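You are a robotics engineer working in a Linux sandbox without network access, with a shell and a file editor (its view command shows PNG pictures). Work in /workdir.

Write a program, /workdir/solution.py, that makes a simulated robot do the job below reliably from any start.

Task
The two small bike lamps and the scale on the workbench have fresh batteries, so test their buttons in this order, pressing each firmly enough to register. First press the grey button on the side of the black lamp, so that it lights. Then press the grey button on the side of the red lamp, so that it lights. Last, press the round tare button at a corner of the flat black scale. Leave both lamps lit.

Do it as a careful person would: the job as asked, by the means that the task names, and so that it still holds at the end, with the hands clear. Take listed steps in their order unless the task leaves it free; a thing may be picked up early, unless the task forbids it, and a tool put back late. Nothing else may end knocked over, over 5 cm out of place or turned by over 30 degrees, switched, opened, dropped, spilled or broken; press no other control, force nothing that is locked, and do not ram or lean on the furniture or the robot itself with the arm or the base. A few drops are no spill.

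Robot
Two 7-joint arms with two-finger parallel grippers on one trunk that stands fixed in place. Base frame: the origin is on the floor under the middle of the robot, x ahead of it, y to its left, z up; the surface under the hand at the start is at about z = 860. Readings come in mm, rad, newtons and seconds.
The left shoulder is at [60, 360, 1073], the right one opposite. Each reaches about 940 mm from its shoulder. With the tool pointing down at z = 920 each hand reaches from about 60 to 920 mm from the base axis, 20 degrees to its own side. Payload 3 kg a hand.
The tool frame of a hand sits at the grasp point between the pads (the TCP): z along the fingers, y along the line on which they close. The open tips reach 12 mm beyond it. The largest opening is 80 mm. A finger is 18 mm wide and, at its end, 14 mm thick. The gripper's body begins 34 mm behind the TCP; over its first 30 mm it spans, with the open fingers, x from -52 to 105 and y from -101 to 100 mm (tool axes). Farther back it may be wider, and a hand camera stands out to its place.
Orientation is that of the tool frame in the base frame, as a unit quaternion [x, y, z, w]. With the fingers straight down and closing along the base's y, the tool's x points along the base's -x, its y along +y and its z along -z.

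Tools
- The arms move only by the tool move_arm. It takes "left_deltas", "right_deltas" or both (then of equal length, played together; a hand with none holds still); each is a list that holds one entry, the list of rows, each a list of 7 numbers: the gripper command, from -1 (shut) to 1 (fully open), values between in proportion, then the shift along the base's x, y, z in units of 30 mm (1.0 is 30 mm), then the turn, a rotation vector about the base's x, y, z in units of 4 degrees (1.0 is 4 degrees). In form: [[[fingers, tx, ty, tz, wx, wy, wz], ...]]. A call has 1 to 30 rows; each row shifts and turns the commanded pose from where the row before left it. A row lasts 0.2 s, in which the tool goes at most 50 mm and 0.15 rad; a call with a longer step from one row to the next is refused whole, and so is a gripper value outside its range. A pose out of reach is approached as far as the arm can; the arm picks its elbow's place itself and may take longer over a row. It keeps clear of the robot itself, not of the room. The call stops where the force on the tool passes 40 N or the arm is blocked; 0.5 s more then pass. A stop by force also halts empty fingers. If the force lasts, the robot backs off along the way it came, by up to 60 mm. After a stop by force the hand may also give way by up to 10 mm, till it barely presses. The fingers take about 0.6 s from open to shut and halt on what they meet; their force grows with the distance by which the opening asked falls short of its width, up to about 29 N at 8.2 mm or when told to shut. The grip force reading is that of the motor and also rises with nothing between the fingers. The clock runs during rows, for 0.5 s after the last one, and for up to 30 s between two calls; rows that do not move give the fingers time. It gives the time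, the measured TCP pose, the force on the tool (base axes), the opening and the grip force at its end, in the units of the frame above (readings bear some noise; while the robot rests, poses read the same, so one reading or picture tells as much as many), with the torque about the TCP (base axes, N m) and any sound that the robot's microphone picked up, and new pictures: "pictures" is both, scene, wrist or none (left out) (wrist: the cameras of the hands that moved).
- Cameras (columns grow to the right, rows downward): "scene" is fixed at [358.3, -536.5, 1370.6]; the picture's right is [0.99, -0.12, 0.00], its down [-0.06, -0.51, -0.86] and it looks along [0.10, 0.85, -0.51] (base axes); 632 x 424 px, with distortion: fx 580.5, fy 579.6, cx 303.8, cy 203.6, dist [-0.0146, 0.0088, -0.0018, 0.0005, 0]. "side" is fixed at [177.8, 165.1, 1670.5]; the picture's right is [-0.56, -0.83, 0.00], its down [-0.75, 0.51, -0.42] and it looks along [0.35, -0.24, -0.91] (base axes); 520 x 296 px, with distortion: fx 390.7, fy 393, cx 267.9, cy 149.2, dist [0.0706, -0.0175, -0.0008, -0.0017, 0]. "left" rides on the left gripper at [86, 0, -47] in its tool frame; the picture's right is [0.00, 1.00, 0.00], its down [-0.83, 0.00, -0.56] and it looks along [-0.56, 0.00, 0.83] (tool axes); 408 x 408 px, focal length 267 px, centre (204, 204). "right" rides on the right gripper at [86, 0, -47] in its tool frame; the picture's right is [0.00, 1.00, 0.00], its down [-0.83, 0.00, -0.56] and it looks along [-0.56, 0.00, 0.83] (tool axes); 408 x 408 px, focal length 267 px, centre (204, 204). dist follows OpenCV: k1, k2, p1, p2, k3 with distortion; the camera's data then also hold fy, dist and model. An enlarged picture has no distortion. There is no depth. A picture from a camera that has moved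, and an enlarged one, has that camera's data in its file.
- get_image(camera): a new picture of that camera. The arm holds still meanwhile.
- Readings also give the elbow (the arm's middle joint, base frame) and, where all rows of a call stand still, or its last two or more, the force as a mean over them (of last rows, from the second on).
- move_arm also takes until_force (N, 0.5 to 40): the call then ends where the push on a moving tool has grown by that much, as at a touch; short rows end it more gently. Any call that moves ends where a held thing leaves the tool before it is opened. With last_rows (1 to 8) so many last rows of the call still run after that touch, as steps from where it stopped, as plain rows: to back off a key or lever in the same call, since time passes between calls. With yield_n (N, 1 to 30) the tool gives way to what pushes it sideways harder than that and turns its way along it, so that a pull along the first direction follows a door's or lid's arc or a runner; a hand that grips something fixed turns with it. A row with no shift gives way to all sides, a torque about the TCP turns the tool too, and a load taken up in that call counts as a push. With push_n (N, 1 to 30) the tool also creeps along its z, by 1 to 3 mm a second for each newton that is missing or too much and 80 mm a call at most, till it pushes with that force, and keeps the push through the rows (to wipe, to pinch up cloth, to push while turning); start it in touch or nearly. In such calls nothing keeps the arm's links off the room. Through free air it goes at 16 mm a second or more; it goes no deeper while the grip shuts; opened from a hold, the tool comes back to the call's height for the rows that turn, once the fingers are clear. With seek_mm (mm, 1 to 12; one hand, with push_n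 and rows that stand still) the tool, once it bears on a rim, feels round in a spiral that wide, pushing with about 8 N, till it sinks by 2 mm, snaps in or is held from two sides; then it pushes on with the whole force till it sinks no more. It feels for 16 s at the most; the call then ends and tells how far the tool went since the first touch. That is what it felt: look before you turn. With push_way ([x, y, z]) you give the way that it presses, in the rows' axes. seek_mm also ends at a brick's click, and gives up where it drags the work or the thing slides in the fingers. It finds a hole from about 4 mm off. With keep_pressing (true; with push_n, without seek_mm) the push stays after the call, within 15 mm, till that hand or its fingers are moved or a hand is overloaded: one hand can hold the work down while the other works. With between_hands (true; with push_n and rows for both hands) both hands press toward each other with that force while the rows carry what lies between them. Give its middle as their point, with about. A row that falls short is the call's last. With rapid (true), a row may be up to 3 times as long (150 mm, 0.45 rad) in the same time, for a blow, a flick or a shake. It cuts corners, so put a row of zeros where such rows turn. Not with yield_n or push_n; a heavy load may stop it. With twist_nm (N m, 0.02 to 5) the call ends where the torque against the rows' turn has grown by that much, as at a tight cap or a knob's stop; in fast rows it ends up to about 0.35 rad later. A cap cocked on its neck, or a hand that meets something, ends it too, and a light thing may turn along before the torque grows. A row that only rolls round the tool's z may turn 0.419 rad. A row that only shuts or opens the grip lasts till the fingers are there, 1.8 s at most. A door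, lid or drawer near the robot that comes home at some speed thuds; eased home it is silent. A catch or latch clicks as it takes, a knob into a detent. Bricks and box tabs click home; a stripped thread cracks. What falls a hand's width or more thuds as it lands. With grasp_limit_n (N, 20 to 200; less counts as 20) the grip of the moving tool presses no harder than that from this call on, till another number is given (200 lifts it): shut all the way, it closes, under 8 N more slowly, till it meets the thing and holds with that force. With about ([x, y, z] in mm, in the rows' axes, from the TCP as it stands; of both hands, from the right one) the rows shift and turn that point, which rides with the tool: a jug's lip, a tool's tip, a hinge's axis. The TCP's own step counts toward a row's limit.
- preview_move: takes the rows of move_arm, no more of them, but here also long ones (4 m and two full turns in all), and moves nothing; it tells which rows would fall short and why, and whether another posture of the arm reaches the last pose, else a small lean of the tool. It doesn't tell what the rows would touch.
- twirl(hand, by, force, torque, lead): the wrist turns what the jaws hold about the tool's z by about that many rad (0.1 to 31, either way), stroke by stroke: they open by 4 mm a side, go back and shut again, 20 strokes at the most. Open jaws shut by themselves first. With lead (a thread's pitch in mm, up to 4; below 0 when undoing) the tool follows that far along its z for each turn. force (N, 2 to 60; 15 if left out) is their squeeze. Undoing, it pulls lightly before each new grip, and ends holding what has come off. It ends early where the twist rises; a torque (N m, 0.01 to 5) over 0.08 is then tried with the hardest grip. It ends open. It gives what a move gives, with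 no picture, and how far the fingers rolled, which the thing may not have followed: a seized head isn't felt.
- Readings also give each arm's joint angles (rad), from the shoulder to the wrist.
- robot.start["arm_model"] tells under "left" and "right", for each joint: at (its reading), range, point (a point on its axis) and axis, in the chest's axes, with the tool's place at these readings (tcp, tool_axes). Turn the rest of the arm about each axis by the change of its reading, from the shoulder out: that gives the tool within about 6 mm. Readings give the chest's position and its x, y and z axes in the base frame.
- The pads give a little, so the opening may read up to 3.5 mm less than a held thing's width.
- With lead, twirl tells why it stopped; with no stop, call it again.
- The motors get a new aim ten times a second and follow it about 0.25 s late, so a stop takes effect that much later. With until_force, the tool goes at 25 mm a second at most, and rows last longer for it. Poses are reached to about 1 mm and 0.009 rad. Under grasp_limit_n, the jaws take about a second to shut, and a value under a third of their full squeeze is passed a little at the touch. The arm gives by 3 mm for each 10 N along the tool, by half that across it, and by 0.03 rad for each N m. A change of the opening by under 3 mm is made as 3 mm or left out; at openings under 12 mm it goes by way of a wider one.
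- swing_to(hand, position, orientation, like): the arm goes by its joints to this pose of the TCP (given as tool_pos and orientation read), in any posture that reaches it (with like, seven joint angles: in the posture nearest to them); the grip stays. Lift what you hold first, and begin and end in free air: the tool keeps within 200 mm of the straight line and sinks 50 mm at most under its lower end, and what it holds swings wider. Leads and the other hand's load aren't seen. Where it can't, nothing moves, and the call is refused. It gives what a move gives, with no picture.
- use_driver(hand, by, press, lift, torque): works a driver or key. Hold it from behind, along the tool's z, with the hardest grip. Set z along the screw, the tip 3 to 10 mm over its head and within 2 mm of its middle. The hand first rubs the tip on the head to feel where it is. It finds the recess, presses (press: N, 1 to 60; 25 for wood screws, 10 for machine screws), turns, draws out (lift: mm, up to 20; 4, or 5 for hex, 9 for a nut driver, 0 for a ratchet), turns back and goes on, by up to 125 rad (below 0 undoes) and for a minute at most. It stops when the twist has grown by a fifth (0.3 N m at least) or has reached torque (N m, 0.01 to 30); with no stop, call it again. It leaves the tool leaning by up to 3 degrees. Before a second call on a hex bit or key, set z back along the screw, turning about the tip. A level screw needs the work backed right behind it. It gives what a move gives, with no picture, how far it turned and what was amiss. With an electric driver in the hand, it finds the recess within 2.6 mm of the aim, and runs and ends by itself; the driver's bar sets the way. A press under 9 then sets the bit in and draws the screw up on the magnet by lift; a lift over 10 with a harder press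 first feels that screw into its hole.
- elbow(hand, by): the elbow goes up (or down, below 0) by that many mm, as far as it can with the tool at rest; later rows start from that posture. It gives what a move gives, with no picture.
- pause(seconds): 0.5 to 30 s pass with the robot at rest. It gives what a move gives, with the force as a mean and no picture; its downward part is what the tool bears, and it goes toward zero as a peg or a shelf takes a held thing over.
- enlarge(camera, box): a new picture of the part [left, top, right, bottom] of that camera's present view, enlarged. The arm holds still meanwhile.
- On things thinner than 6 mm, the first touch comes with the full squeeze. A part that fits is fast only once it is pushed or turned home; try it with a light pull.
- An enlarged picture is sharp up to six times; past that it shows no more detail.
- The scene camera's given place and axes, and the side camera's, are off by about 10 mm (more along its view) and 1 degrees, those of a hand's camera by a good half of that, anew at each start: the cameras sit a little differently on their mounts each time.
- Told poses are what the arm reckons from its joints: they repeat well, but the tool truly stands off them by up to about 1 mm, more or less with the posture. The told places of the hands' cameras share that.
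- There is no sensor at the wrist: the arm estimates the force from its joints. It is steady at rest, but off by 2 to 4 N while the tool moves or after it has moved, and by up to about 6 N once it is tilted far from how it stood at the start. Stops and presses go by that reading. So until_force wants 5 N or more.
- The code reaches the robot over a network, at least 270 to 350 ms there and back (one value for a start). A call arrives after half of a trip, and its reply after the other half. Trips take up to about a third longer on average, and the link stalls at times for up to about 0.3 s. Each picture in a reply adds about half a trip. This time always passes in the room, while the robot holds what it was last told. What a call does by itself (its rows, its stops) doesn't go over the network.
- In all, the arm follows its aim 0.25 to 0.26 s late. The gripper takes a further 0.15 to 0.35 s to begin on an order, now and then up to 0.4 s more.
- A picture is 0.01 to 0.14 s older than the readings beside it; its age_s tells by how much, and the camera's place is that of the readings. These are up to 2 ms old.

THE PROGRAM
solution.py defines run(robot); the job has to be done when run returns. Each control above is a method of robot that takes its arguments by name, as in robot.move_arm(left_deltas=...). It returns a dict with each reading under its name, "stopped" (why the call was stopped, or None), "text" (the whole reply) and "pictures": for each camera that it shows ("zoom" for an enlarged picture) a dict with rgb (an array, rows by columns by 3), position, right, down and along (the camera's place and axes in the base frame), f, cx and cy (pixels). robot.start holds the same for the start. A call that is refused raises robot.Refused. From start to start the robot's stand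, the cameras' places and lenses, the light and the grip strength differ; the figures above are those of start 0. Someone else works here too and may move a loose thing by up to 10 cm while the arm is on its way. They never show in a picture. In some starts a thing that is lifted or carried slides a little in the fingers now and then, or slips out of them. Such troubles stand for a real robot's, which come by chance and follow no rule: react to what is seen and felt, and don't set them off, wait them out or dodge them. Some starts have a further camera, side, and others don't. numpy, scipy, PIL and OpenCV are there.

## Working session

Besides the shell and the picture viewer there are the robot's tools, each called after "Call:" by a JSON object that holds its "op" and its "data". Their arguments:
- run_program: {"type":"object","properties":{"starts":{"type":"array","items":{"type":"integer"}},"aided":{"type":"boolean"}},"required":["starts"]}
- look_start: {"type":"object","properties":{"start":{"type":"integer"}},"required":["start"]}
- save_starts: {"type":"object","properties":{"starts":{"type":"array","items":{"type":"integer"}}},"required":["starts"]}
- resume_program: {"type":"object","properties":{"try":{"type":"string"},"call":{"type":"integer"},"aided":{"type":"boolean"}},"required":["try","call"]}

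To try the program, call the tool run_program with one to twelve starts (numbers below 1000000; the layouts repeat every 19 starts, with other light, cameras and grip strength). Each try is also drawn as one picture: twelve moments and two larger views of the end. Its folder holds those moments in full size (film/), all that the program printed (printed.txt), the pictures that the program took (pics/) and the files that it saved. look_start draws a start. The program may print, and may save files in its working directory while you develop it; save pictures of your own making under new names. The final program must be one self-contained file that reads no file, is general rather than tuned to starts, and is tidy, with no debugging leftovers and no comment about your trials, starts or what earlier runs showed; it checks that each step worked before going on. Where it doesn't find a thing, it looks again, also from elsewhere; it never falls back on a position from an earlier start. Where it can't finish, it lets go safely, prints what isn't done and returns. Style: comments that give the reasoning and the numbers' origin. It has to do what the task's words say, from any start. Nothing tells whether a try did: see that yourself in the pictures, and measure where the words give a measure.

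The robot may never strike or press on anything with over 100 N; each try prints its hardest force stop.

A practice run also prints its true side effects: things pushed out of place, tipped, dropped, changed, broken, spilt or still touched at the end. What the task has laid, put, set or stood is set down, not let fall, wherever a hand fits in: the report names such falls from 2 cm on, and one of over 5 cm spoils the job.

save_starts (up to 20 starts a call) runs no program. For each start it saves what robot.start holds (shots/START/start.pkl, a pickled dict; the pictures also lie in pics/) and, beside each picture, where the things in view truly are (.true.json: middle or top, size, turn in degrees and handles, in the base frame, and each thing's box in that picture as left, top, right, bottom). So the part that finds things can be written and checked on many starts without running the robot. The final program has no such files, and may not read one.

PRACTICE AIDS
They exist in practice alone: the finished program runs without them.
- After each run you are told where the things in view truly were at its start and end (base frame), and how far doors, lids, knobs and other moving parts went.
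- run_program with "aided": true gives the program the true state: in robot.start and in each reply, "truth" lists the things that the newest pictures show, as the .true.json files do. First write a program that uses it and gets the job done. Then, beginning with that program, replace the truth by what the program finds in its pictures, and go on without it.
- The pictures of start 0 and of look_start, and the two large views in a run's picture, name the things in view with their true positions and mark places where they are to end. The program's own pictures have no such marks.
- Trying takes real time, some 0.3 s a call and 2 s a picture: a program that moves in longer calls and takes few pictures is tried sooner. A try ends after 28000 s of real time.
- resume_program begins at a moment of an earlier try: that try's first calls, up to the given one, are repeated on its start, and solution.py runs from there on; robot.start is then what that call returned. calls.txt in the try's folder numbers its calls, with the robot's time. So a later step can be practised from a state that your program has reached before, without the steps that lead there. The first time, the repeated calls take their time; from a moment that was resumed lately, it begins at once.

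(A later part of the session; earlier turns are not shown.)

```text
truly, at the end (base frame, mm): front lamp button middle [557.0, 50.0, 912.0], slid to -0.0 (shut 0.0, open 2.0); rear lamp button middle [597.0, -90.0, 912.0], slid to -0.0 (shut 0.0, open 2.0); kitchen scale tare button middle [544.0, 165.0, 879.0], slid to -0.0 (shut 0.0, open 2.0); front bike lamp middle [581.0, 50.0, 904.0], turned -90.0 degrees; rear bike lamp middle [621.0, -90.0, 904.0], turned -90.0 degrees; kitchen scale middle [630.0, 220.0, 869.0], turned -90.0 degrees; sponge middle [790.0, 0.0, 876.0]; cleaning brush middle [795.0, -90.0, 877.0], turned -5.0 degrees; paint brush middle [755.0, -510.0, 868.0], turned -86.0 degrees
truly, parts that move: front lamp button slides from 0 (shut) to 2 (open) mm: -0 at the start, -0 to 2 on the way, -0 at the end; rear lamp button slides from 0 (shut) to 2 (open) mm: -0 at the start, -0 to 2 on the way, -0 at the end; kitchen scale tare button slides from 0 (shut) to 2 (open) mm: -0 at the start, -0 to 1.7 on the way, -0 at the end; brake lever screw turns from -720 (shut) to 760 (open) degrees: 0 at the start, 0 to 0 on the way, 0 at the end; brake lever arm turns from 0 (shut) to 32 (open) degrees: -0 at the start, -0 to -0 on the way, -0 at the end; stem bolt turns from -720 (shut) to 760 (open) degrees: 0 at the start, 0 to 0 on the way, 0 at the end; rack clamp bolt turns from -720 (shut) to 760 (open) degrees: 0 at the start, 0 to 0 on the way, 0 at the end; tube drawer slides from 0 (shut) to 340 (open) mm: 0 at the start, 0 to 0 on the way, 0 at the end
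 [ 620.5  -90.  1020. ] -> [ 621.   -90.5 1020.4] rot err 0.27 F [0.8, -0.9, 0.0] open 80.0 0.0 None 38.9
go right [620.5 -90.  975. ] -> [620.  -90.3 974.3] rot err 0.35 F [-0.4, 0.0, -1.2] open 80.0 0.0 None 40.6
go right [620.5 -90.  918. ] -> [620.9 -90.2 918.1] rot err 0.41 F [0.2, 0.3, -0.7] open 80.0 0.1 None 44.1
go right [620.9 -90.2 918.1] -> [620.9 -90.2 918.4] rot err None F [0.0, 0.4, -0.6] open 52.3 18.5 None 46.7
['heard: click'] dict_keys(['stopped', 'text', 'clock', 'left_tool_pos', 'left_orientation', 'left_wrist_force', 'left_mean force', 'left_wrist_torque', 'left_opening', 'left_grasp_force', 'left_joint angles', 'left_elbow', 'right_tool_pos', 'right_orientation', 'right_wrist_force', 'right_mean force', 'right_wrist_torque', 'right_opening', 'right_grasp_force', 'right_joint angles', 'right_elbow', "right joints allow a turn about the tool's z of", 'chest position', 'chest axes', 'heard', 'truth', 'pictures'])
go right [620.9 -90.2 918.4] -> [621.  -90.2 918.5] rot err None F [0.2, 0.5, -0.6] open 80.0 0.1 None 48.0
go right [620.5 -90.  975. ] -> [620.2 -90.4 974.5] rot err 0.2 F [0.7, 0.4, -1.7] open 80.0 0.0 None 49.2
go right [ 620.5  -90.  1020. ] -> [ 620.4  -89.2 1020.9] rot err 0.14 F [1.2, 0.0, -1.0] open 80.0 0.0 None 51.1
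go right [ 430 -450 1150] -> [ 429.7 -451.  1150.4] rot err 0.43 F [1.0, -0.4, -1.1] open 80.0 0.2 None 55.2
go left [ 480  150 1150] -> [ 480.2  150.9 1149.5] rot err 0.11 F [-2.4, 1.1, -2.0] open 80.0 0.1 None 58.6
go left [544. 185. 999.] -> [544.3 185.2 998.6] rot err 0.47 F [-0.9, -0.4, -1.9] open 24.2 0.0 None 60.9
go left [544. 165. 924.] -> [543.6 164.2 924.3] rot err 0.47 F [-1.5, -0.8, -0.9] open 0.0 0.1 None 64.2
go left [544. 165. 899.] -> [543.9 165.3 899.3] rot err 0.41 F [-1.0, 0.1, -0.7] open 0.0 0.1 None 65.8
go left [544. 165. 883.] -> [544.4 165.4 890.8] rot err 0.2 F [-0.8, -1.2, 2.3] open 0.0 0.0 stopped in row 16 (left hand): the force on the tool changed by as much as was asked; the commanded pose now lies on the row's line, as far along as the tool got 69.7
['heard: click']
{'name': 'kitchen scale tare button', 'centre': [544.0, 165.0, 878.0], 'handles': [[544.0, 165.0, 879.0]], 'moves': 'slides', 'axis': [0.0, 0.0, -1.0], 'now': 1.6, 'shut_open': [0.0, 2.0]}
go left [544. 185. 999.] -> [544.1 184.4 998.8] rot err 0.2 F [-0.6, 0.5, -0.6] open 0.0 0.1 None 72.7
go left [ 480    0 1150] -> [ 4.7950e+02 -8.0000e-01  1.1501e+03] rot err 0.32 F [-1.8, 0.6, -2.7] open 80.0 0.0 None 75.6

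start 4: the program ran to its end; ended at 69 s after 48 calls; force stops 0; side effects: none; picture: runs/005_start4/film.png
truly, at the start (base frame, mm): front lamp button middle [605.0, -50.0, 912.0], slid to -0.0 (shut 0.0, open 2.0); rear lamp button middle [645.0, -190.0, 912.0], slid to -0.0 (shut 0.0, open 2.0); kitchen scale tare button middle [594.0, 65.0, 879.0], slid to -0.0 (shut 0.0, open 2.0); front bike lamp middle [629.0, -50.0, 904.0], turned -90.0 degrees; kitchen scale middle [680.0, 120.0, 869.0], turned -90.0 degrees; rear bike lamp middle [669.0, -190.0, 904.0], turned -90.0 degrees; brake lever arm middle [775.0, 207.0, 867.0], turned to -0.0 degrees (shut 0.0, open 32.0); brake lever screw middle [773.0, 269.0, 881.0], turned to 0.0 degrees (shut -720.0, open 760.0); brake lever middle [788.0, 274.0, 868.0], turned -164.0 degrees; tube drawer middle [691.0, -20.0, 734.0], slid to 0.0 (shut 0.0, open 340.0); sanding block middle [850.0, -290.0, 875.0], turned 0.0 degrees; cleaning brush middle [845.0, -190.0, 877.0], turned -5.0 degrees; grease tin middle [835.0, -410.0, 871.0], turned -90.0 degrees
truly, at the end (base frame, mm): front lamp button middle [607.0, -50.0, 912.0], slid to -0.0 (shut 0.0, open 2.0); rear lamp button middle [646.0, -190.0, 912.0], slid to -0.0 (shut 0.0, open 2.0); kitchen scale tare button middle [594.0, 65.0, 879.0], slid to -0.0 (shut 0.0, open 2.0); front bike lamp middle [631.0, -50.0, 904.0], turned -90.0 degrees; rear bike lamp middle [670.0, -190.0, 904.0], turned -90.0 degrees; kitchen scale middle [680.0, 120.0, 869.0], turned -90.0 degrees
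truly, parts that move: front lamp button slides from 0 (shut) to 2 (open) mm: -0 at the start, -0 to 2 on the way, -0 at the end; rear lamp button slides from 0 (shut) to 2 (open) mm: -0 at the start, -0 to 2 on the way, -0 at the end; kitchen scale tare button slides from 0 (shut) to 2 (open) mm: -0 at the start, -0 to 1.6 on the way, -0 at the end; brake lever arm turns from 0 (shut) to 32 (open) degrees: -0 at the start, -0 to -0 on the way, -0 at the end; brake lever screw turns from -720 (shut) to 760 (open) degrees: 0 at the start, 0 to 0 on the way, 0 at the end; tube drawer slides from 0 (shut) to 340 (open) mm: 0 at the start, 0 to 0 on the way, 0 at the end; rack clamp bolt turns from -720 (shut) to 760 (open) degrees: 0 at the start, 0 to 0 on the way, 0 at the end
 1020. ] -> [ 671.1 -189.4 1020.8] rot err 0.37 F [1.3, 0.9, -0.4] open 80.0 0.0 None 30.2
go right [ 670.5 -190.   975. ] -> [ 669.9 -190.7  975.5] rot err 0.26 F [-0.3, -0.6, 0.1] open 80.0 0.1 None 32.0
go right [ 670.5 -190.   918. ] -> [ 671.  -189.6  916.9] rot err 0.57 F [1.3, -0.8, 1.5] open 80.0 0.1 None 35.7
go right [ 671.  -189.6  916.9] -> [ 671.  -189.7  917.1] rot err None F [1.3, -0.8, 1.5] open 52.2 21.0 None 39.2
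['heard: click'] dict_keys(['stopped', 'text', 'clock', 'left_tool_pos', 'left_orientation', 'left_wrist_force', 'left_mean force', 'left_wrist_torque', 'left_opening', 'left_grasp_force', 'left_joint angles', 'left_elbow', 'right_tool_pos', 'right_orientation', 'right_wrist_force', 'right_mean force', 'right_wrist_torque', 'right_opening', 'right_grasp_force', 'right_joint angles', 'right_elbow', "right joints allow a turn about the tool's z of", 'chest position', 'chest axes', 'heard', 'truth', 'pictures'])
go right [ 671.  -189.7  917.1] -> [ 671.  -189.7  917.2] rot err None F [1.4, -0.9, 1.5] open 80.0 0.1 None 40.6
go right [ 670.5 -190.   975. ] -> [ 670.6 -190.3  975.3] rot err 0.65 F [0.3, -1.5, -2.8] open 80.0 0.1 None 41.9
go right [ 670.5 -190.  1020. ] -> [ 670.4 -189.9 1019.9] rot err 0.32 F [0.2, 0.3, -2.5] open 80.0 0.0 None 43.9
go right [ 430 -450 1150] -> [ 429.7 -450.5 1150.2] rot err 0.53 F [1.5, 0.1, -0.6] open 80.0 0.1 None 48.1
go left [ 480  150 1150] -> [ 479.7  150.  1149.7] rot err 0.26 F [2.4, 3.2, -0.3] open 80.0 0.0 None 50.8
go left [594.  85. 999.] -> [593.6  85.2 999.9] rot err 0.2 F [1.3, 1.4, 1.1] open 0.0 32.7 None 53.4
go left [594.  65. 924.] -> [594.7  64.3 924.4] rot err 0.47 F [0.8, 0.5, 1.4] open 0.0 32.5 None 56.9
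go left [594.  65. 899.] -> [594.4  65.2 898.5] rot err 0.2 F [1.9, 0.7, 0.2] open 0.0 32.8 None 58.4
go left [594.  65. 883.] -> [593.8  65.2 891.1] rot err 0.2 F [1.9, 0.5, 2.6] open 0.0 32.8 stopped in row 15 (left hand): the force on the tool changed by as much as was asked; the commanded pose now lies on the row's line, as far along as the tool got 62.3
['heard: click']
{'name': 'kitchen scale tare button', 'centre': [594.0, 65.0, 878.0], 'handles': [[594.0, 65.0, 879.0]], 'moves': 'slides', 'axis': [0.0, 0.0, -1.0], 'now': 1.5, 'shut_open': [0.0, 2.0]}
go left [594.  85. 999.] -> [594.3  85.5 998. ] rot err 0.43 F [0.7, 1.0, -0.5] open 0.0 32.6 None 64.6
go left [ 480    0 1150] -> [4.8030e+02 1.0000e+00 1.1507e+03] rot err 0.36 F [2.2, 1.4, 1.0] open 79.8 0.1 None 67.2

start 5: the program ran to its end; ended at 72 s after 48 calls; force stops 0; side effects: none; picture: runs/005_start5/film.png
truly, at the start (base frame, mm): front lamp button middle [605.0, 0.0, 912.0], slid to -0.0 (shut 0.0, open 2.0); rear lamp button middle [645.0, -140.0, 912.0], slid to -0.0 (shut 0.0, open 2.0); kitchen scale tare button middle [594.0, 115.0, 879.0], slid to -0.0 (shut 0.0, open 2.0); kitchen scale middle [680.0, 170.0, 869.0], turned -90.0 degrees; brake lever arm middle [775.0, 257.0, 867.0], turned to -0.0 degrees (shut 0.0, open 32.0); brake lever screw middle [773.0, 319.0, 881.0], turned to 0.0 degrees (shut -720.0, open 760.0); front bike lamp middle [629.0, 0.0, 904.0], turned -90.0 degrees; rear bike lamp middle [669.0, -140.0, 904.0], turned -90.0 degrees; brake lever middle [788.0, 324.0, 868.0], turned -164.0 degrees; rack clamp bolt middle [908.0, 267.0, 879.0], turned to 0.0 degrees (shut -720.0, open 760.0); rack clamp middle [899.0, 283.0, 867.0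], turned -60.0 degrees; stem bolt middle [849.0, 433.0, 905.0], turned to 0.0 degrees (shut -720.0, open 760.0); sponge middle [840.0, -50.0, 876.0]; handlebar stem middle [836.0, 494.0, 880.0], turned -78.0 degrees; tube drawer middle [691.0, 30.0, 734.0], slid to 0.0 (shut 0.0, open 340.0); grease tin middle [835.0, -360.0, 871.0], turned -90.0 degrees
truly, at the end (base frame, mm): front lamp button middle [605.0, -1.0, 912.0], slid to -0.0 (shut 0.0, open 2.0); rear lamp button middle [645.0, -140.0, 912.0], slid to -0.0 (shut 0.0, open 2.0); kitchen scale tare button middle [594.0, 115.0, 879.0], slid to -0.0 (shut 0.0, open 2.0); front bike lamp middle [629.0, -1.0, 904.0], turned -90.0 degrees; rear bike lamp middle [669.0, -140.0, 904.0], turned -90.0 degrees; kitchen scale middle [680.0, 170.0, 869.0], turned -90.0 degrees
truly, parts that move: front lamp button slides from 0 (shut) to 2 (open) mm: -0 at the start, -0 to 2 on the way, -0 at the end; rear lamp button slides from 0 (shut) to 2 (open) mm: -0 at the start, -0 to 2 on the way, -0 at the end; kitchen scale tare button slides from 0 (shut) to 2 (open) mm: -0 at the start, -0 to 1.6 on the way, -0 at the end; brake lever arm turns from 0 (shut) to 32 (open) degrees: -0 at the start, -0 to -0 on the way, -0 at the end; brake lever screw turns from -720 (shut) to 760 (open) degrees: 0 at the start, 0 to 0 on the way, 0 at the end; rack clamp bolt turns from -720 (shut) to 760 (open) degrees: 0 at the start, 0 to 0 on the way, 0 at the end; stem bolt turns from -720 (shut) to 760 (open) degrees: 0 at the start, 0 to 0 on the way, 0 at the end; tube drawer slides from 0 (shut) to 340 (open) mm: 0 at the start, 0 to 0 on the way, 0 at the end
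40.1 1020.7] rot err 0.2 F [-1.4, -0.2, 0.8] open 80.1 0.0 None 32.2
go right [ 670.5 -140.   975. ] -> [ 669.8 -139.9  973.7] rot err 0.38 F [-0.3, -0.6, 0.4] open 80.1 0.0 None 34.1
go right [ 670.5 -140.   918. ] -> [ 670.2 -139.6  918.6] rot err 0.16 F [-0.8, 0.1, 1.3] open 80.1 0.1 None 37.9
go right [ 670.2 -139.6  918.6] -> [ 670.5 -139.8  918.8] rot err None F [-0.6, 0.0, 1.4] open 52.2 19.1 None 40.8
['heard: click'] dict_keys(['stopped', 'text', 'clock', 'left_tool_pos', 'left_orientation', 'left_wrist_force', 'left_mean force', 'left_wrist_torque', 'left_opening', 'left_grasp_force', 'left_joint angles', 'left_elbow', 'right_tool_pos', 'right_orientation', 'right_wrist_force', 'right_mean force', 'right_wrist_torque', 'right_opening', 'right_grasp_force', 'right_joint angles', 'right_elbow', "right joints allow a turn about the tool's z of", 'chest position', 'chest axes', 'heard', 'truth', 'pictures'])
go right [ 670.5 -139.8  918.8] -> [ 670.4 -139.8  918.8] rot err None F [-0.6, 0.2, 1.5] open 80.1 0.0 None 42.4
go right [ 670.5 -140.   975. ] -> [ 670.8 -140.1  974.6] rot err 0.18 F [-0.3, 0.2, 0.0] open 80.1 0.0 None 43.7
go right [ 670.5 -140.  1020. ] -> [ 671.1 -140.6 1020. ] rot err 0.27 F [0.0, -0.2, -0.3] open 80.1 0.0 None 45.7
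go right [ 430 -450 1150] -> [ 429.7 -449.1 1149.7] rot err 0.63 F [-1.1, -0.1, -0.6] open 80.1 0.1 None 50.0
go left [ 480  150 1150] -> [ 479.3  150.  1150.6] rot err 0.23 F [0.0, -0.7, 0.3] open 80.1 0.0 None 52.7
go left [594. 135. 999.] -> [594.2 135.2 999. ] rot err 0.34 F [-2.0, -0.2, 1.3] open 0.0 26.1 None 55.4
go left [594. 115. 924.] -> [593.6 114.8 923.4] rot err 0.53 F [-1.4, 1.0, 0.5] open 0.0 26.2 None 58.9
go left [594. 115. 899.] -> [594.3 115.  899. ] rot err 0.26 F [-0.4, -1.0, 0.5] open 0.0 26.2 None 60.6
go left [594. 115. 883.] -> [594.4 115.1 891.4] rot err 0.34 F [-0.2, -0.9, 4.2] open 0.0 26.7 stopped in row 16 (left hand): the force on the tool changed by as much as was asked; the commanded pose now lies on the row's line, as far along as the tool got 64.6
['heard: click']
{'name': 'kitchen scale tare button', 'centre': [594.0, 115.0, 878.0], 'handles': [[594.0, 115.0, 879.0]], 'moves': 'slides', 'axis': [0.0, 0.0, -1.0], 'now': 1.5, 'shut_open': [0.0, 2.0]}
go left [594. 135. 999.] -> [593.6 136.1 998. ] rot err 0.49 F [-0.6, -0.4, -0.4] open 0.0 26.8 None 66.8
go left [ 480    0 1150] -> [ 4.8020e+02 -4.0000e-01  1.1495e+03] rot err 0.28 F [-0.1, -0.5, -0.8] open 79.8 0.0 None 69.8

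start 6: the program ran to its end; ended at 79 s after 50 calls; force stops 0; side effects: none; picture: runs/005_start6/film.png
truly, at the start (base frame, mm): front lamp button middle [555.0, 50.0, 912.0], slid to -0.0 (shut 0.0, open 2.0); kitchen scale tare button middle [544.0, 165.0, 879.0], slid to -0.0 (shut 0.0, open 2.0); rear bike lamp middle [619.0, -90.0, 904.0], turned -90.0 degrees; cleaning brush middle [795.0, -90.0, 877.0], turned -5.0 degrees; sanding block middle [800.0, -190.0, 875.0], turned 0.0 degrees; degreaser bottle cap middle [960.0, -50.0, 1043.0], turned -96.0 degrees; front bike lamp middle [579.0, 50.0, 904.0], turned -90.0 degrees; grease tin middle [785.0, -310.0, 871.0], turned -90.0 degrees; sponge middle [790.0, 0.0, 876.0]; kitchen scale middle [630.0, 220.0, 869.0], turned -90.0 degrees; nut middle [895.0, -195.0, 864.0], turned 10.0 degrees; degreaser bottle middle [960.0, -50.0, 954.0], turned -96.0 degrees; bolt middle [925.0, -150.0, 869.0], turned -30.0 degrees; brake lever screw middle [723.0, 369.0, 881.0], turned to 0.0 degrees (shut -720.0, open 760.0); brake lever arm middle [725.0, 307.0, 867.0], turned to -0.0 degrees (shut 0.0, open 32.0); washer middle [950.0, -240.0, 861.0], turned 50.0 degrees
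truly, at the end (base frame, mm): front lamp button middle [558.0, 50.0, 912.0], slid to -0.0 (shut 0.0, open 2.0); rear lamp button middle [595.0, -90.0, 912.0], slid to -0.0 (shut 0.0, open 2.0); kitchen scale tare button middle [544.0, 165.0, 879.0], slid to -0.0 (shut 0.0, open 2.0); front bike lamp middle [582.0, 50.0, 904.0], turned -90.0 degrees; rear bike lamp middle [619.0, -90.0, 904.0], turned -90.0 degrees; kitchen scale middle [630.0, 220.0, 869.0], turned -90.0 degrees; sponge middle [790.0, 0.0, 876.0]; cleaning brush middle [795.0, -90.0, 877.0], turned -5.0 degrees; paint brush middle [755.0, -510.0, 868.0], turned -86.0 degrees
truly, parts that move: front lamp button slides from 0 (shut) to 2 (open) mm: -0 at the start, -0 to 2 on the way, -0 at the end; kitchen scale tare button slides from 0 (shut) to 2 (open) mm: -0 at the start, -0 to 1.6 on the way, -0 at the end; brake lever screw turns from -720 (shut) to 760 (open) degrees: 0 at the start, 0 to 0 on the way, 0 at the end; brake lever arm turns from 0 (shut) to 32 (open) degrees: -0 at the start, -0 to -0 on the way, -0 at the end; rear lamp button slides from 0 (shut) to 2 (open) mm: -0 at the start, -0 to 2 on the way, -0 at the end; tube drawer slides from 0 (shut) to 340 (open) mm: 0 at the start, 0 to 0 on the way, 0 at the end; rag drawer slides from 0 (shut) to 340 (open) mm: 0 at the start, 0 to 0 on the way, 0 at the end; rack clamp bolt turns from -720 (shut) to 760 (open) degrees: 0 at the start, 0 to 0 on the way, 0 at the end
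o right [ 620.5  -90.  1020. ] -> [ 621.2  -90.1 1020. ] rot err 0.66 F [-2.2, 0.3, 0.9] open 80.0 0.1 None 39.8
go right [620.5 -90.  975. ] -> [620.1 -90.  975. ] rot err 0.56 F [-1.6, 0.0, 0.1] open 80.0 0.0 None 41.6
go right [620.5 -90.  918. ] -> [620.5 -89.9 917.4] rot err 0.2 F [-0.7, -0.2, 0.4] open 80.0 0.0 None 45.4
go right [620.5 -89.9 917.4] -> [620.4 -89.9 917.7] rot err None F [-0.7, -0.3, 0.6] open 52.2 17.7 None 48.2
['heard: click'] dict_keys(['stopped', 'text', 'clock', 'left_tool_pos', 'left_orientation', 'left_wrist_force', 'left_mean force', 'left_wrist_torque', 'left_opening', 'left_grasp_force', 'left_joint angles', 'left_elbow', 'right_tool_pos', 'right_orientation', 'right_wrist_force', 'right_mean force', 'right_wrist_torque', 'right_opening', 'right_grasp_force', 'right_joint angles', 'right_elbow', "right joints allow a turn about the tool's z of", 'chest position', 'chest axes', 'heard', 'truth', 'pictures'])
go right [620.4 -89.9 917.7] -> [620.4 -89.9 917.7] rot err None F [-0.6, -0.2, 0.5] open 80.0 0.0 None 49.7
go right [620.5 -90.  975. ] -> [620.2 -89.8 974.8] rot err 0.2 F [-0.1, 0.8, -0.8] open 80.0 0.2 None 51.0
go right [ 620.5  -90.  1020. ] -> [ 621.1  -89.9 1020.5] rot err 0.36 F [-0.6, 0.1, -1.0] open 80.0 0.0 None 53.0
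go right [ 430 -450 1150] -> [ 428.  -450.5 1149.4] rot err 0.26 F [-1.1, -1.9, 1.3] open 80.0 0.1 None 57.3
go left [ 480  150 1150] -> [ 479.6  149.5 1150.3] rot err 0.26 F [1.6, 0.2, 0.3] open 80.0 0.0 None 60.0
go left [544. 185. 999.] -> [544.6 185.5 998.2] rot err 0.5 F [0.4, -1.1, 0.1] open 40.2 0.0 None 62.5
go left [544. 165. 924.] -> [544.2 164.3 924.3] rot err 0.47 F [2.0, -0.2, 0.3] open 0.0 0.1 None 65.9
go left [544. 165. 899.] -> [543.3 165.9 899. ] rot err 0.62 F [1.0, -2.1, 0.0] open 0.0 0.1 None 67.6
go left [544. 165. 883.] -> [543.4 164.4 891.1] rot err 0.2 F [1.9, 0.3, 2.3] open 0.0 0.0 stopped in row 16 (left hand): the force on the tool changed by as much as was asked; the commanded pose now lies on the row's line, as far along as the tool got 71.7
['heard: click']
{'name': 'kitchen scale tare button', 'centre': [544.0, 165.0, 878.0], 'handles': [[544.0, 165.0, 879.0]], 'moves': 'slides', 'axis': [0.0, 0.0, -1.0], 'now': 1.5, 'shut_open': [0.0, 2.0]}
go left [544. 185. 999.] -> [544.6 185.4 998.1] rot err 0.16 F [1.2, -1.3, -0.1] open 0.0 0.0 None 74.0
go left [ 480    0 1150] -> [ 4.7950e+02 -3.0000e-01  1.1508e+03] rot err 0.4 F [1.2, -0.5, -0.9] open 80.0 0.0 None 77.1

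start 7: the program ran to its end; ended at 70 s after 48 calls; force stops 0; side effects: none; picture: runs/005_start7/film.png
truly, at the start (base frame, mm): front lamp button middle [605.0, -50.0, 912.0], slid to -0.0 (shut 0.0, open 2.0); rear lamp button middle [645.0, -190.0, 912.0], slid to -0.0 (shut 0.0, open 2.0); kitchen scale tare button middle [594.0, 65.0, 879.0], slid to -0.0 (shut 0.0, open 2.0); kitchen scale middle [680.0, 120.0, 869.0], turned -90.0 degrees; front bike lamp middle [629.0, -50.0, 904.0], turned -90.0 degrees; brake lever arm middle [775.0, 207.0, 867.0], turned to -0.0 degrees (shut 0.0, open 32.0); rear bike lamp middle [669.0, -190.0, 904.0], turned -90.0 degrees; brake lever screw middle [773.0, 269.0, 881.0], turned to 0.0 degrees (shut -720.0, open 760.0); brake lever middle [788.0, 273.0, 868.0], turned -164.0 degrees; rack clamp bolt middle [909.0, 216.0, 879.0], turned to 0.0 degrees (shut -720.0, open 760.0); rack clamp middle [899.0, 232.0, 867.0], turned -60.0 degrees; sponge middle [840.0, -100.0, 876.0]; stem bolt middle [849.0, 383.0, 905.0], turned to 0.0 degrees (shut -720.0, open 760.0); tube drawer middle [691.0, -20.0, 734.0], slid to 0.0 (shut 0.0, open 340.0); handlebar stem middle [836.0, 444.0, 880.0], turned -78.0 degrees; cleaning brush middle [845.0, -190.0, 877.0], turned -5.0 degrees
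truly, at the end (base frame, mm): front lamp button middle [607.0, -50.0, 912.0], slid to -0.0 (shut 0.0, open 2.0); rear lamp button middle [646.0, -190.0, 912.0], slid to -0.0 (shut 0.0, open 2.0); kitchen scale tare button middle [594.0, 65.0, 879.0], slid to -0.0 (shut 0.0, open 2.0); front bike lamp middle [631.0, -50.0, 904.0], turned -90.0 degrees; rear bike lamp middle [670.0, -190.0, 904.0], turned -90.0 degrees; kitchen scale middle [680.0, 120.0, 869.0], turned -90.0 degrees
truly, parts that move: front lamp button slides from 0 (shut) to 2 (open) mm: -0 at the start, -0 to 2 on the way, -0 at the end; rear lamp button slides from 0 (shut) to 2 (open) mm: -0 at the start, -0 to 2 on the way, -0 at the end; kitchen scale tare button slides from 0 (shut) to 2 (open) mm: -0 at the start, -0 to 1.5 on the way, -0 at the end; brake lever arm turns from 0 (shut) to 32 (open) degrees: -0 at the start, -0 to -0 on the way, -0 at the end; brake lever screw turns from -720 (shut) to 760 (open) degrees: 0 at the start, 0 to 0 on the way, 0 at the end; rack clamp bolt turns from -720 (shut) to 760 (open) degrees: 0 at the start, 0 to 0 on the way, 0 at the end; stem bolt turns from -720 (shut) to 760 (open) degrees: 0 at the start, 0 to 0 on the way, 0 at the end; tube drawer slides from 0 (shut) to 340 (open) mm: 0 at the start, 0 to 0 on the way, 0 at the end
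189.8 1020.9] rot err 0.32 F [-2.2, 0.3, -1.6] open 80.0 0.2 None 30.6
go right [ 670.5 -190.   975. ] -> [ 670.3 -189.7  974.6] rot err 0.36 F [-1.8, -0.1, -0.7] open 80.0 0.1 None 32.4
go right [ 670.5 -190.   918. ] -> [ 670.7 -190.7  917.9] rot err 0.23 F [-1.4, -0.3, -1.3] open 80.0 0.1 None 36.2
go right [ 670.7 -190.7  917.9] -> [ 670.8 -190.5  918.1] rot err None F [-2.1, -0.6, -0.7] open 52.2 18.2 None 38.8
['heard: click'] dict_keys(['stopped', 'text', 'clock', 'left_tool_pos', 'left_orientation', 'left_wrist_force', 'left_mean force', 'left_wrist_torque', 'left_opening', 'left_grasp_force', 'left_joint angles', 'left_elbow', 'right_tool_pos', 'right_orientation', 'right_wrist_force', 'right_mean force', 'right_wrist_torque', 'right_opening', 'right_grasp_force', 'right_joint angles', 'right_elbow', "right joints allow a turn about the tool's z of", 'chest position', 'chest axes', 'heard', 'truth', 'pictures'])
go right [ 670.8 -190.5  918.1] -> [ 670.8 -190.5  918.1] rot err None F [-1.9, -0.4, -1.0] open 80.0 0.0 None 40.3
go right [ 670.5 -190.   975. ] -> [ 670.5 -190.5  975. ] rot err 0.34 F [-0.9, 2.5, -1.5] open 80.0 0.0 None 41.6
go right [ 670.5 -190.  1020. ] -> [ 670.6 -189.7 1019.9] rot err 0.34 F [-0.7, -0.1, -3.0] open 80.0 0.0 None 43.4
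go right [ 430 -450 1150] -> [ 429.1 -450.7 1149.7] rot err 0.53 F [-0.8, 1.2, -1.4] open 80.0 0.1 None 47.5
go left [ 480  150 1150] -> [ 479.5  150.9 1150.4] rot err 0.11 F [-0.6, 0.6, 0.6] open 80.0 0.0 None 50.8
go left [594.  85. 999.] -> [593.5  84.6 999. ] rot err 0.26 F [-1.6, 1.2, 1.5] open 0.0 21.4 None 53.4
go left [594.  65. 924.] -> [594.2  65.  924.1] rot err 0.28 F [-0.7, 0.6, 0.7] open 0.0 21.6 None 57.6
go left [594.  65. 899.] -> [594.6  64.7 899.1] rot err 0.38 F [0.5, -0.4, 0.5] open 0.0 22.1 None 59.3
go left [594.  65. 883.] -> [594.8  64.9 891.1] rot err 0.38 F [-1.4, 0.3, 3.0] open 0.0 22.0 stopped in row 16 (left hand): the force on the tool changed by as much as was asked; the commanded pose now lies on the row's line, as far along as the tool got 63.3
['heard: click']
{'name': 'kitchen scale tare button', 'centre': [594.0, 65.0, 878.0], 'handles': [[594.0, 65.0, 879.0]], 'moves': 'slides', 'axis': [0.0, 0.0, -1.0], 'now': 1.5, 'shut_open': [0.0, 2.0]}
go left [594.  85. 999.] -> [593.6  85.  998.3] rot err 0.0 F [-1.2, 0.1, 0.8] open 0.0 21.7 None 65.4
go left [ 480    0 1150] -> [ 4.7990e+02 -3.0000e-01  1.1502e+03] rot err 0.23 F [0.1, 1.3, -0.7] open 80.0 0.1 None 68.0

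start 8: the program ran to its end; ended at 71 s after 48 calls; force stops 0; side effects: none; picture: runs/005_start8/film.png
truly, at the start (base frame, mm): front lamp button middle [605.0, 0.0, 912.0], slid to -0.0 (shut 0.0, open 2.0); rear lamp button middle [645.0, -140.0, 912.0], slid to -0.0 (shut 0.0, open 2.0); kitchen scale tare button middle [594.0, 115.0, 879.0], slid to -0.0 (shut 0.0, open 2.0); rear bike lamp middle [669.0, -140.0, 904.0], turned -90.0 degrees; kitchen scale middle [680.0, 170.0, 869.0], turned -90.0 degrees; front bike lamp middle [629.0, 0.0, 904.0], turned -90.0 degrees; brake lever screw middle [773.0, 319.0, 881.0], turned to 0.0 degrees (shut -720.0, open 760.0); brake lever arm middle [775.0, 257.0, 867.0], turned to -0.0 degrees (shut 0.0, open 32.0); brake lever middle [788.0, 323.0, 868.0], turned -164.0 degrees; stem bolt middle [849.0, 433.0, 905.0], turned to 0.0 degrees (shut -720.0, open 760.0); cleaning brush middle [845.0, -140.0, 877.0], turned -5.0 degrees; sanding block middle [850.0, -240.0, 875.0], turned 0.0 degrees; rack clamp bolt middle [909.0, 266.0, 879.0], turned to 0.0 degrees (shut -720.0, open 760.0); rack clamp middle [899.0, 282.0, 867.0], turned -60.0 degrees; handlebar stem middle [836.0, 494.0, 880.0], turned -78.0 degrees; sponge middle [840.0, -50.0, 876.0]
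truly, at the end (base frame, mm): front lamp button middle [606.0, -1.0, 912.0], slid to -0.0 (shut 0.0, open 2.0); rear lamp button middle [645.0, -140.0, 912.0], slid to -0.0 (shut 0.0, open 2.0); kitchen scale tare button middle [594.0, 115.0, 879.0], slid to -0.0 (shut 0.0, open 2.0); front bike lamp middle [630.0, -1.0, 904.0], turned -90.0 degrees; rear bike lamp middle [669.0, -140.0, 904.0], turned -90.0 degrees; kitchen scale middle [680.0, 170.0, 869.0], turned -90.0 degrees
truly, parts that move: front lamp button slides from 0 (shut) to 2 (open) mm: -0 at the start, -0 to 2 on the way, -0 at the end; rear lamp button slides from 0 (shut) to 2 (open) mm: -0 at the start, -0 to 2 on the way, -0 at the end; kitchen scale tare button slides from 0 (shut) to 2 (open) mm: -0 at the start, -0 to 1.7 on the way, -0 at the end; brake lever screw turns from -720 (shut) to 760 (open) degrees: 0 at the start, 0 to 0 on the way, 0 at the end; brake lever arm turns from 0 (shut) to 32 (open) degrees: -0 at the start, -0 to -0 on the way, -0 at the end; stem bolt turns from -720 (shut) to 760 (open) degrees: 0 at the start, 0 to 0 on the way, 0 at the end; rack clamp bolt turns from -720 (shut) to 760 (open) degrees: 0 at the start, 0 to 0 on the way, 0 at the end; tube drawer slides from 0 (shut) to 340 (open) mm: 0 at the start, 0 to 0 on the way, 0 at the end
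-> [ 670.3 -139.5 1021. ] rot err 0.38 F [-0.9, 0.7, -0.9] open 80.0 0.1 None 32.5
go right [ 670.5 -140.   975. ] -> [ 670.8 -139.4  974.9] rot err 0.32 F [-0.5, 0.1, 0.2] open 80.0 0.1 None 34.3
go right [ 670.5 -140.   918. ] -> [ 670.1 -140.8  917.3] rot err 0.2 F [-0.8, 0.4, 1.2] open 80.0 0.1 None 38.0
go right [ 670.1 -140.8  917.3] -> [ 670.2 -140.8  917.6] rot err None F [-0.9, 0.5, 1.2] open 52.2 18.3 None 40.1
['heard: click'] dict_keys(['stopped', 'text', 'clock', 'left_tool_pos', 'left_orientation', 'left_wrist_force', 'left_mean force', 'left_wrist_torque', 'left_opening', 'left_grasp_force', 'left_joint angles', 'left_elbow', 'right_tool_pos', 'right_orientation', 'right_wrist_force', 'right_mean force', 'right_wrist_torque', 'right_opening', 'right_grasp_force', 'right_joint angles', 'right_elbow', "right joints allow a turn about the tool's z of", 'chest position', 'chest axes', 'heard', 'truth', 'pictures'])
go right [ 670.2 -140.8  917.6] -> [ 670.2 -140.9  917.6] rot err None F [-0.7, 0.2, 1.2] open 80.0 0.0 None 41.6
go right [ 670.5 -140.   975. ] -> [ 670.1 -140.   975.1] rot err 0.16 F [-0.8, -0.5, -1.1] open 80.0 0.1 None 42.8
go right [ 670.5 -140.  1020. ] -> [ 670.7 -139.5 1019.6] rot err 0.44 F [-0.7, 0.5, -0.5] open 80.0 0.1 None 44.7
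go right [ 430 -450 1150] -> [ 429.2 -450.5 1149.2] rot err 0.49 F [-0.4, 1.0, -0.9] open 80.0 0.1 None 48.9
go left [ 480  150 1150] -> [ 479.   150.  1150.5] rot err 0.11 F [0.2, 0.2, 1.7] open 80.0 0.2 None 51.8
go left [594. 135. 999.] -> [594.9 135.9 999.4] rot err 0.2 F [-0.5, 0.3, 0.0] open 0.0 17.3 None 54.4
go left [594. 115. 924.] -> [593.2 114.3 923.4] rot err 0.43 F [-1.7, 0.1, 0.9] open 0.0 16.9 None 57.8
go left [594. 115. 899.] -> [594.6 115.1 899.1] rot err 0.32 F [0.5, 1.1, -0.3] open 0.0 17.1 None 59.6
go left [594. 115. 883.] -> [594.6 115.2 891.1] rot err 0.28 F [-0.6, 0.4, 1.9] open 0.0 17.1 stopped in row 17 (left hand): the force on the tool changed by as much as was asked; the commanded pose now lies on the row's line, as far along as the tool got 64.2
['heard: click']
{'name': 'kitchen scale tare button', 'centre': [594.0, 115.0, 877.0], 'handles': [[594.0, 115.0, 879.0]], 'moves': 'slides', 'axis': [0.0, 0.0, -1.0], 'now': 1.6, 'shut_open': [0.0, 2.0]}
go left [594. 135. 999.] -> [594.2 135.3 999.2] rot err 0.36 F [0.3, 0.6, -0.3] open 0.0 17.4 None 66.5
go left [ 480    0 1150] -> [4.793e+02 1.000e-01 1.149e+03] rot err 0.16 F [-0.2, -1.3, -0.8] open 79.8 0.1 None 69.3

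start 9: the program ran to its end; ended at 76 s after 50 calls; force stops 0; side effects: none; picture: runs/005_start9/film.png
truly, at the start (base frame, mm): front lamp button middle [555.0, 50.0, 912.0], slid to -0.0 (shut 0.0, open 2.0); rear lamp button middle [595.0, -90.0, 912.0], slid to -0.0 (shut 0.0, open 2.0); kitchen scale tare button middle [544.0, 165.0, 879.0], slid to -0.0 (shut 0.0, open 2.0); kitchen scale middle [630.0, 220.0, 869.0], turned -90.0 degrees; brake lever screw middle [723.0, 369.0, 881.0], turned to 0.0 degrees (shut -720.0, open 760.0); brake lever arm middle [725.0, 307.0, 867.0], turned to -0.0 degrees (shut 0.0, open 32.0); rear bike lamp middle [619.0, -90.0, 904.0], turned -90.0 degrees; brake lever middle [738.0, 373.0, 868.0], turned -164.0 degrees; grease tin middle [785.0, -310.0, 871.0], turned -90.0 degrees; sanding block middle [800.0, -190.0, 875.0], turned 0.0 degrees; front bike lamp middle [579.0, 50.0, 904.0], turned -90.0 degrees; cleaning brush middle [795.0, -90.0, 877.0], turned -5.0 degrees; stem bolt middle [799.0, 483.0, 905.0], turned to 0.0 degrees (shut -720.0, open 760.0); paint brush middle [755.0, -510.0, 868.0], turned -86.0 degrees; nut middle [895.0, -195.0, 864.0], turned 10.0 degrees; rack clamp bolt middle [859.0, 316.0, 879.0], turned to 0.0 degrees (shut -720.0, open 760.0)
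truly, at the end (base frame, mm): front lamp button middle [555.0, 49.0, 912.0], slid to -0.0 (shut 0.0, open 2.0); rear lamp button middle [598.0, -90.0, 912.0], slid to -0.0 (shut 0.0, open 2.0); kitchen scale tare button middle [544.0, 165.0, 879.0], slid to -0.0 (shut 0.0, open 2.0); front bike lamp middle [579.0, 49.0, 904.0], turned -89.0 degrees; rear bike lamp middle [622.0, -90.0, 904.0], turned -90.0 degrees; kitchen scale middle [630.0, 220.0, 869.0], turned -90.0 degrees; sponge middle [790.0, 0.0, 876.0]; cleaning brush middle [795.0, -90.0, 877.0], turned -5.0 degrees; paint brush middle [755.0, -510.0, 868.0], turned -86.0 degrees
truly, parts that move: front lamp button slides from 0 (shut) to 2 (open) mm: -0 at the start, -0 to 2 on the way, -0 at the end; rear lamp button slides from 0 (shut) to 2 (open) mm: -0 at the start, -0 to 2 on the way, -0 at the end; kitchen scale tare button slides from 0 (shut) to 2 (open) mm: -0 at the start, -0 to 1.8 on the way, -0 at the end; brake lever screw turns from -720 (shut) to 760 (open) degrees: 0 at the start, 0 to 0 on the way, 0 at the end; brake lever arm turns from 0 (shut) to 32 (open) degrees: -0 at the start, -0 to -0 on the way, -0 at the end; stem bolt turns from -720 (shut) to 760 (open) degrees: 0 at the start, 0 to 0 on the way, 0 at the end; rack clamp bolt turns from -720 (shut) to 760 (open) degrees: 0 at the start, 0 to 0 on the way, 0 at the end; tube drawer slides from 0 (shut) to 340 (open) mm: 0 at the start, 0 to 0 on the way, 0 at the end
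34.4
go right [ 620.5  -90.  1020. ] -> [ 620.3  -90.1 1019.6] rot err 0.42 F [1.4, 0.0, -1.3] open 80.0 0.0 None 38.1
go right [620.5 -90.  975. ] -> [620.  -90.  974.7] rot err 0.37 F [0.1, 0.3, -0.4] open 80.0 0.1 None 39.8
go right [620.5 -90.  918. ] -> [620.8 -89.9 918.7] rot err 0.28 F [0.3, 1.7, 0.5] open 80.0 0.1 None 43.5
go right [620.8 -89.9 918.7] -> [620.7 -89.8 918.3] rot err None F [-0.1, 1.3, 0.7] open 52.2 18.5 None 46.0
['heard: click'] dict_keys(['stopped', 'text', 'clock', 'left_tool_pos', 'left_orientation', 'left_wrist_force', 'left_mean force', 'left_wrist_torque', 'left_opening', 'left_grasp_force', 'left_joint angles', 'left_elbow', 'right_tool_pos', 'right_orientation', 'right_wrist_force', 'right_mean force', 'right_wrist_torque', 'right_opening', 'right_grasp_force', 'right_joint angles', 'right_elbow', "right joints allow a turn about the tool's z of", 'chest position', 'chest axes', 'heard', 'truth', 'pictures'])
go right [620.7 -89.8 918.3] -> [620.7 -89.8 918.3] rot err None F [-0.2, 1.3, 0.8] open 80.0 0.0 None 47.5
go right [620.5 -90.  975. ] -> [620.2 -90.3 976.1] rot err 0.2 F [0.6, 1.0, 1.1] open 80.0 0.0 None 48.9
go right [ 620.5  -90.  1020. ] -> [ 621.   -90.2 1019.3] rot err 0.34 F [0.0, -0.2, -1.1] open 80.0 0.1 None 50.6
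go right [ 430 -450 1150] -> [ 429.7 -449.9 1149. ] rot err 0.16 F [1.8, 0.7, 0.2] open 80.0 0.1 None 55.0
go left [ 480  150 1150] -> [ 479.8  150.  1150.4] rot err 0.38 F [0.8, 0.2, 0.0] open 80.0 0.1 None 57.6
go left [544. 185. 999.] -> [543.4 185.4 998.6] rot err 0.28 F [0.2, -0.3, -0.6] open 38.1 0.0 None 60.0
go left [544. 165. 924.] -> [543.7 165.  924.5] rot err 0.16 F [2.4, -0.1, 0.2] open 0.0 15.2 None 63.3
go left [544. 165. 899.] -> [544.4 164.8 899.4] rot err 0.28 F [2.4, 0.3, 0.8] open 0.0 15.5 None 64.9
go left [544. 165. 883.] -> [544.5 164.9 891.5] rot err 0.43 F [1.7, 0.4, 3.1] open 0.0 14.9 stopped in row 14 (left hand): the force on the tool changed by as much as was asked; the commanded pose now lies on the row's line, as far along as the tool got 68.5
['heard: click']
{'name': 'kitchen scale tare button', 'centre': [544.0, 165.0, 877.0], 'handles': [[544.0, 165.0, 879.0]], 'moves': 'slides', 'axis': [0.0, 0.0, -1.0], 'now': 1.6, 'shut_open': [0.0, 2.0]}
go left [544. 185. 999.] -> [544.4 184.7 998.5] rot err 0.34 F [2.5, 0.6, 0.2] open 0.0 15.1 None 70.7
go left [ 480    0 1150] -> [4.8030e+02 2.0000e-01 1.1492e+03] rot err 0.34 F [1.9, 1.2, -1.2] open 79.6 0.1 None 73.8

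start 10: the program ran to its end; ended at 66 s after 48 calls; force stops 0; side effects: none; picture: runs/005_start10/film.png
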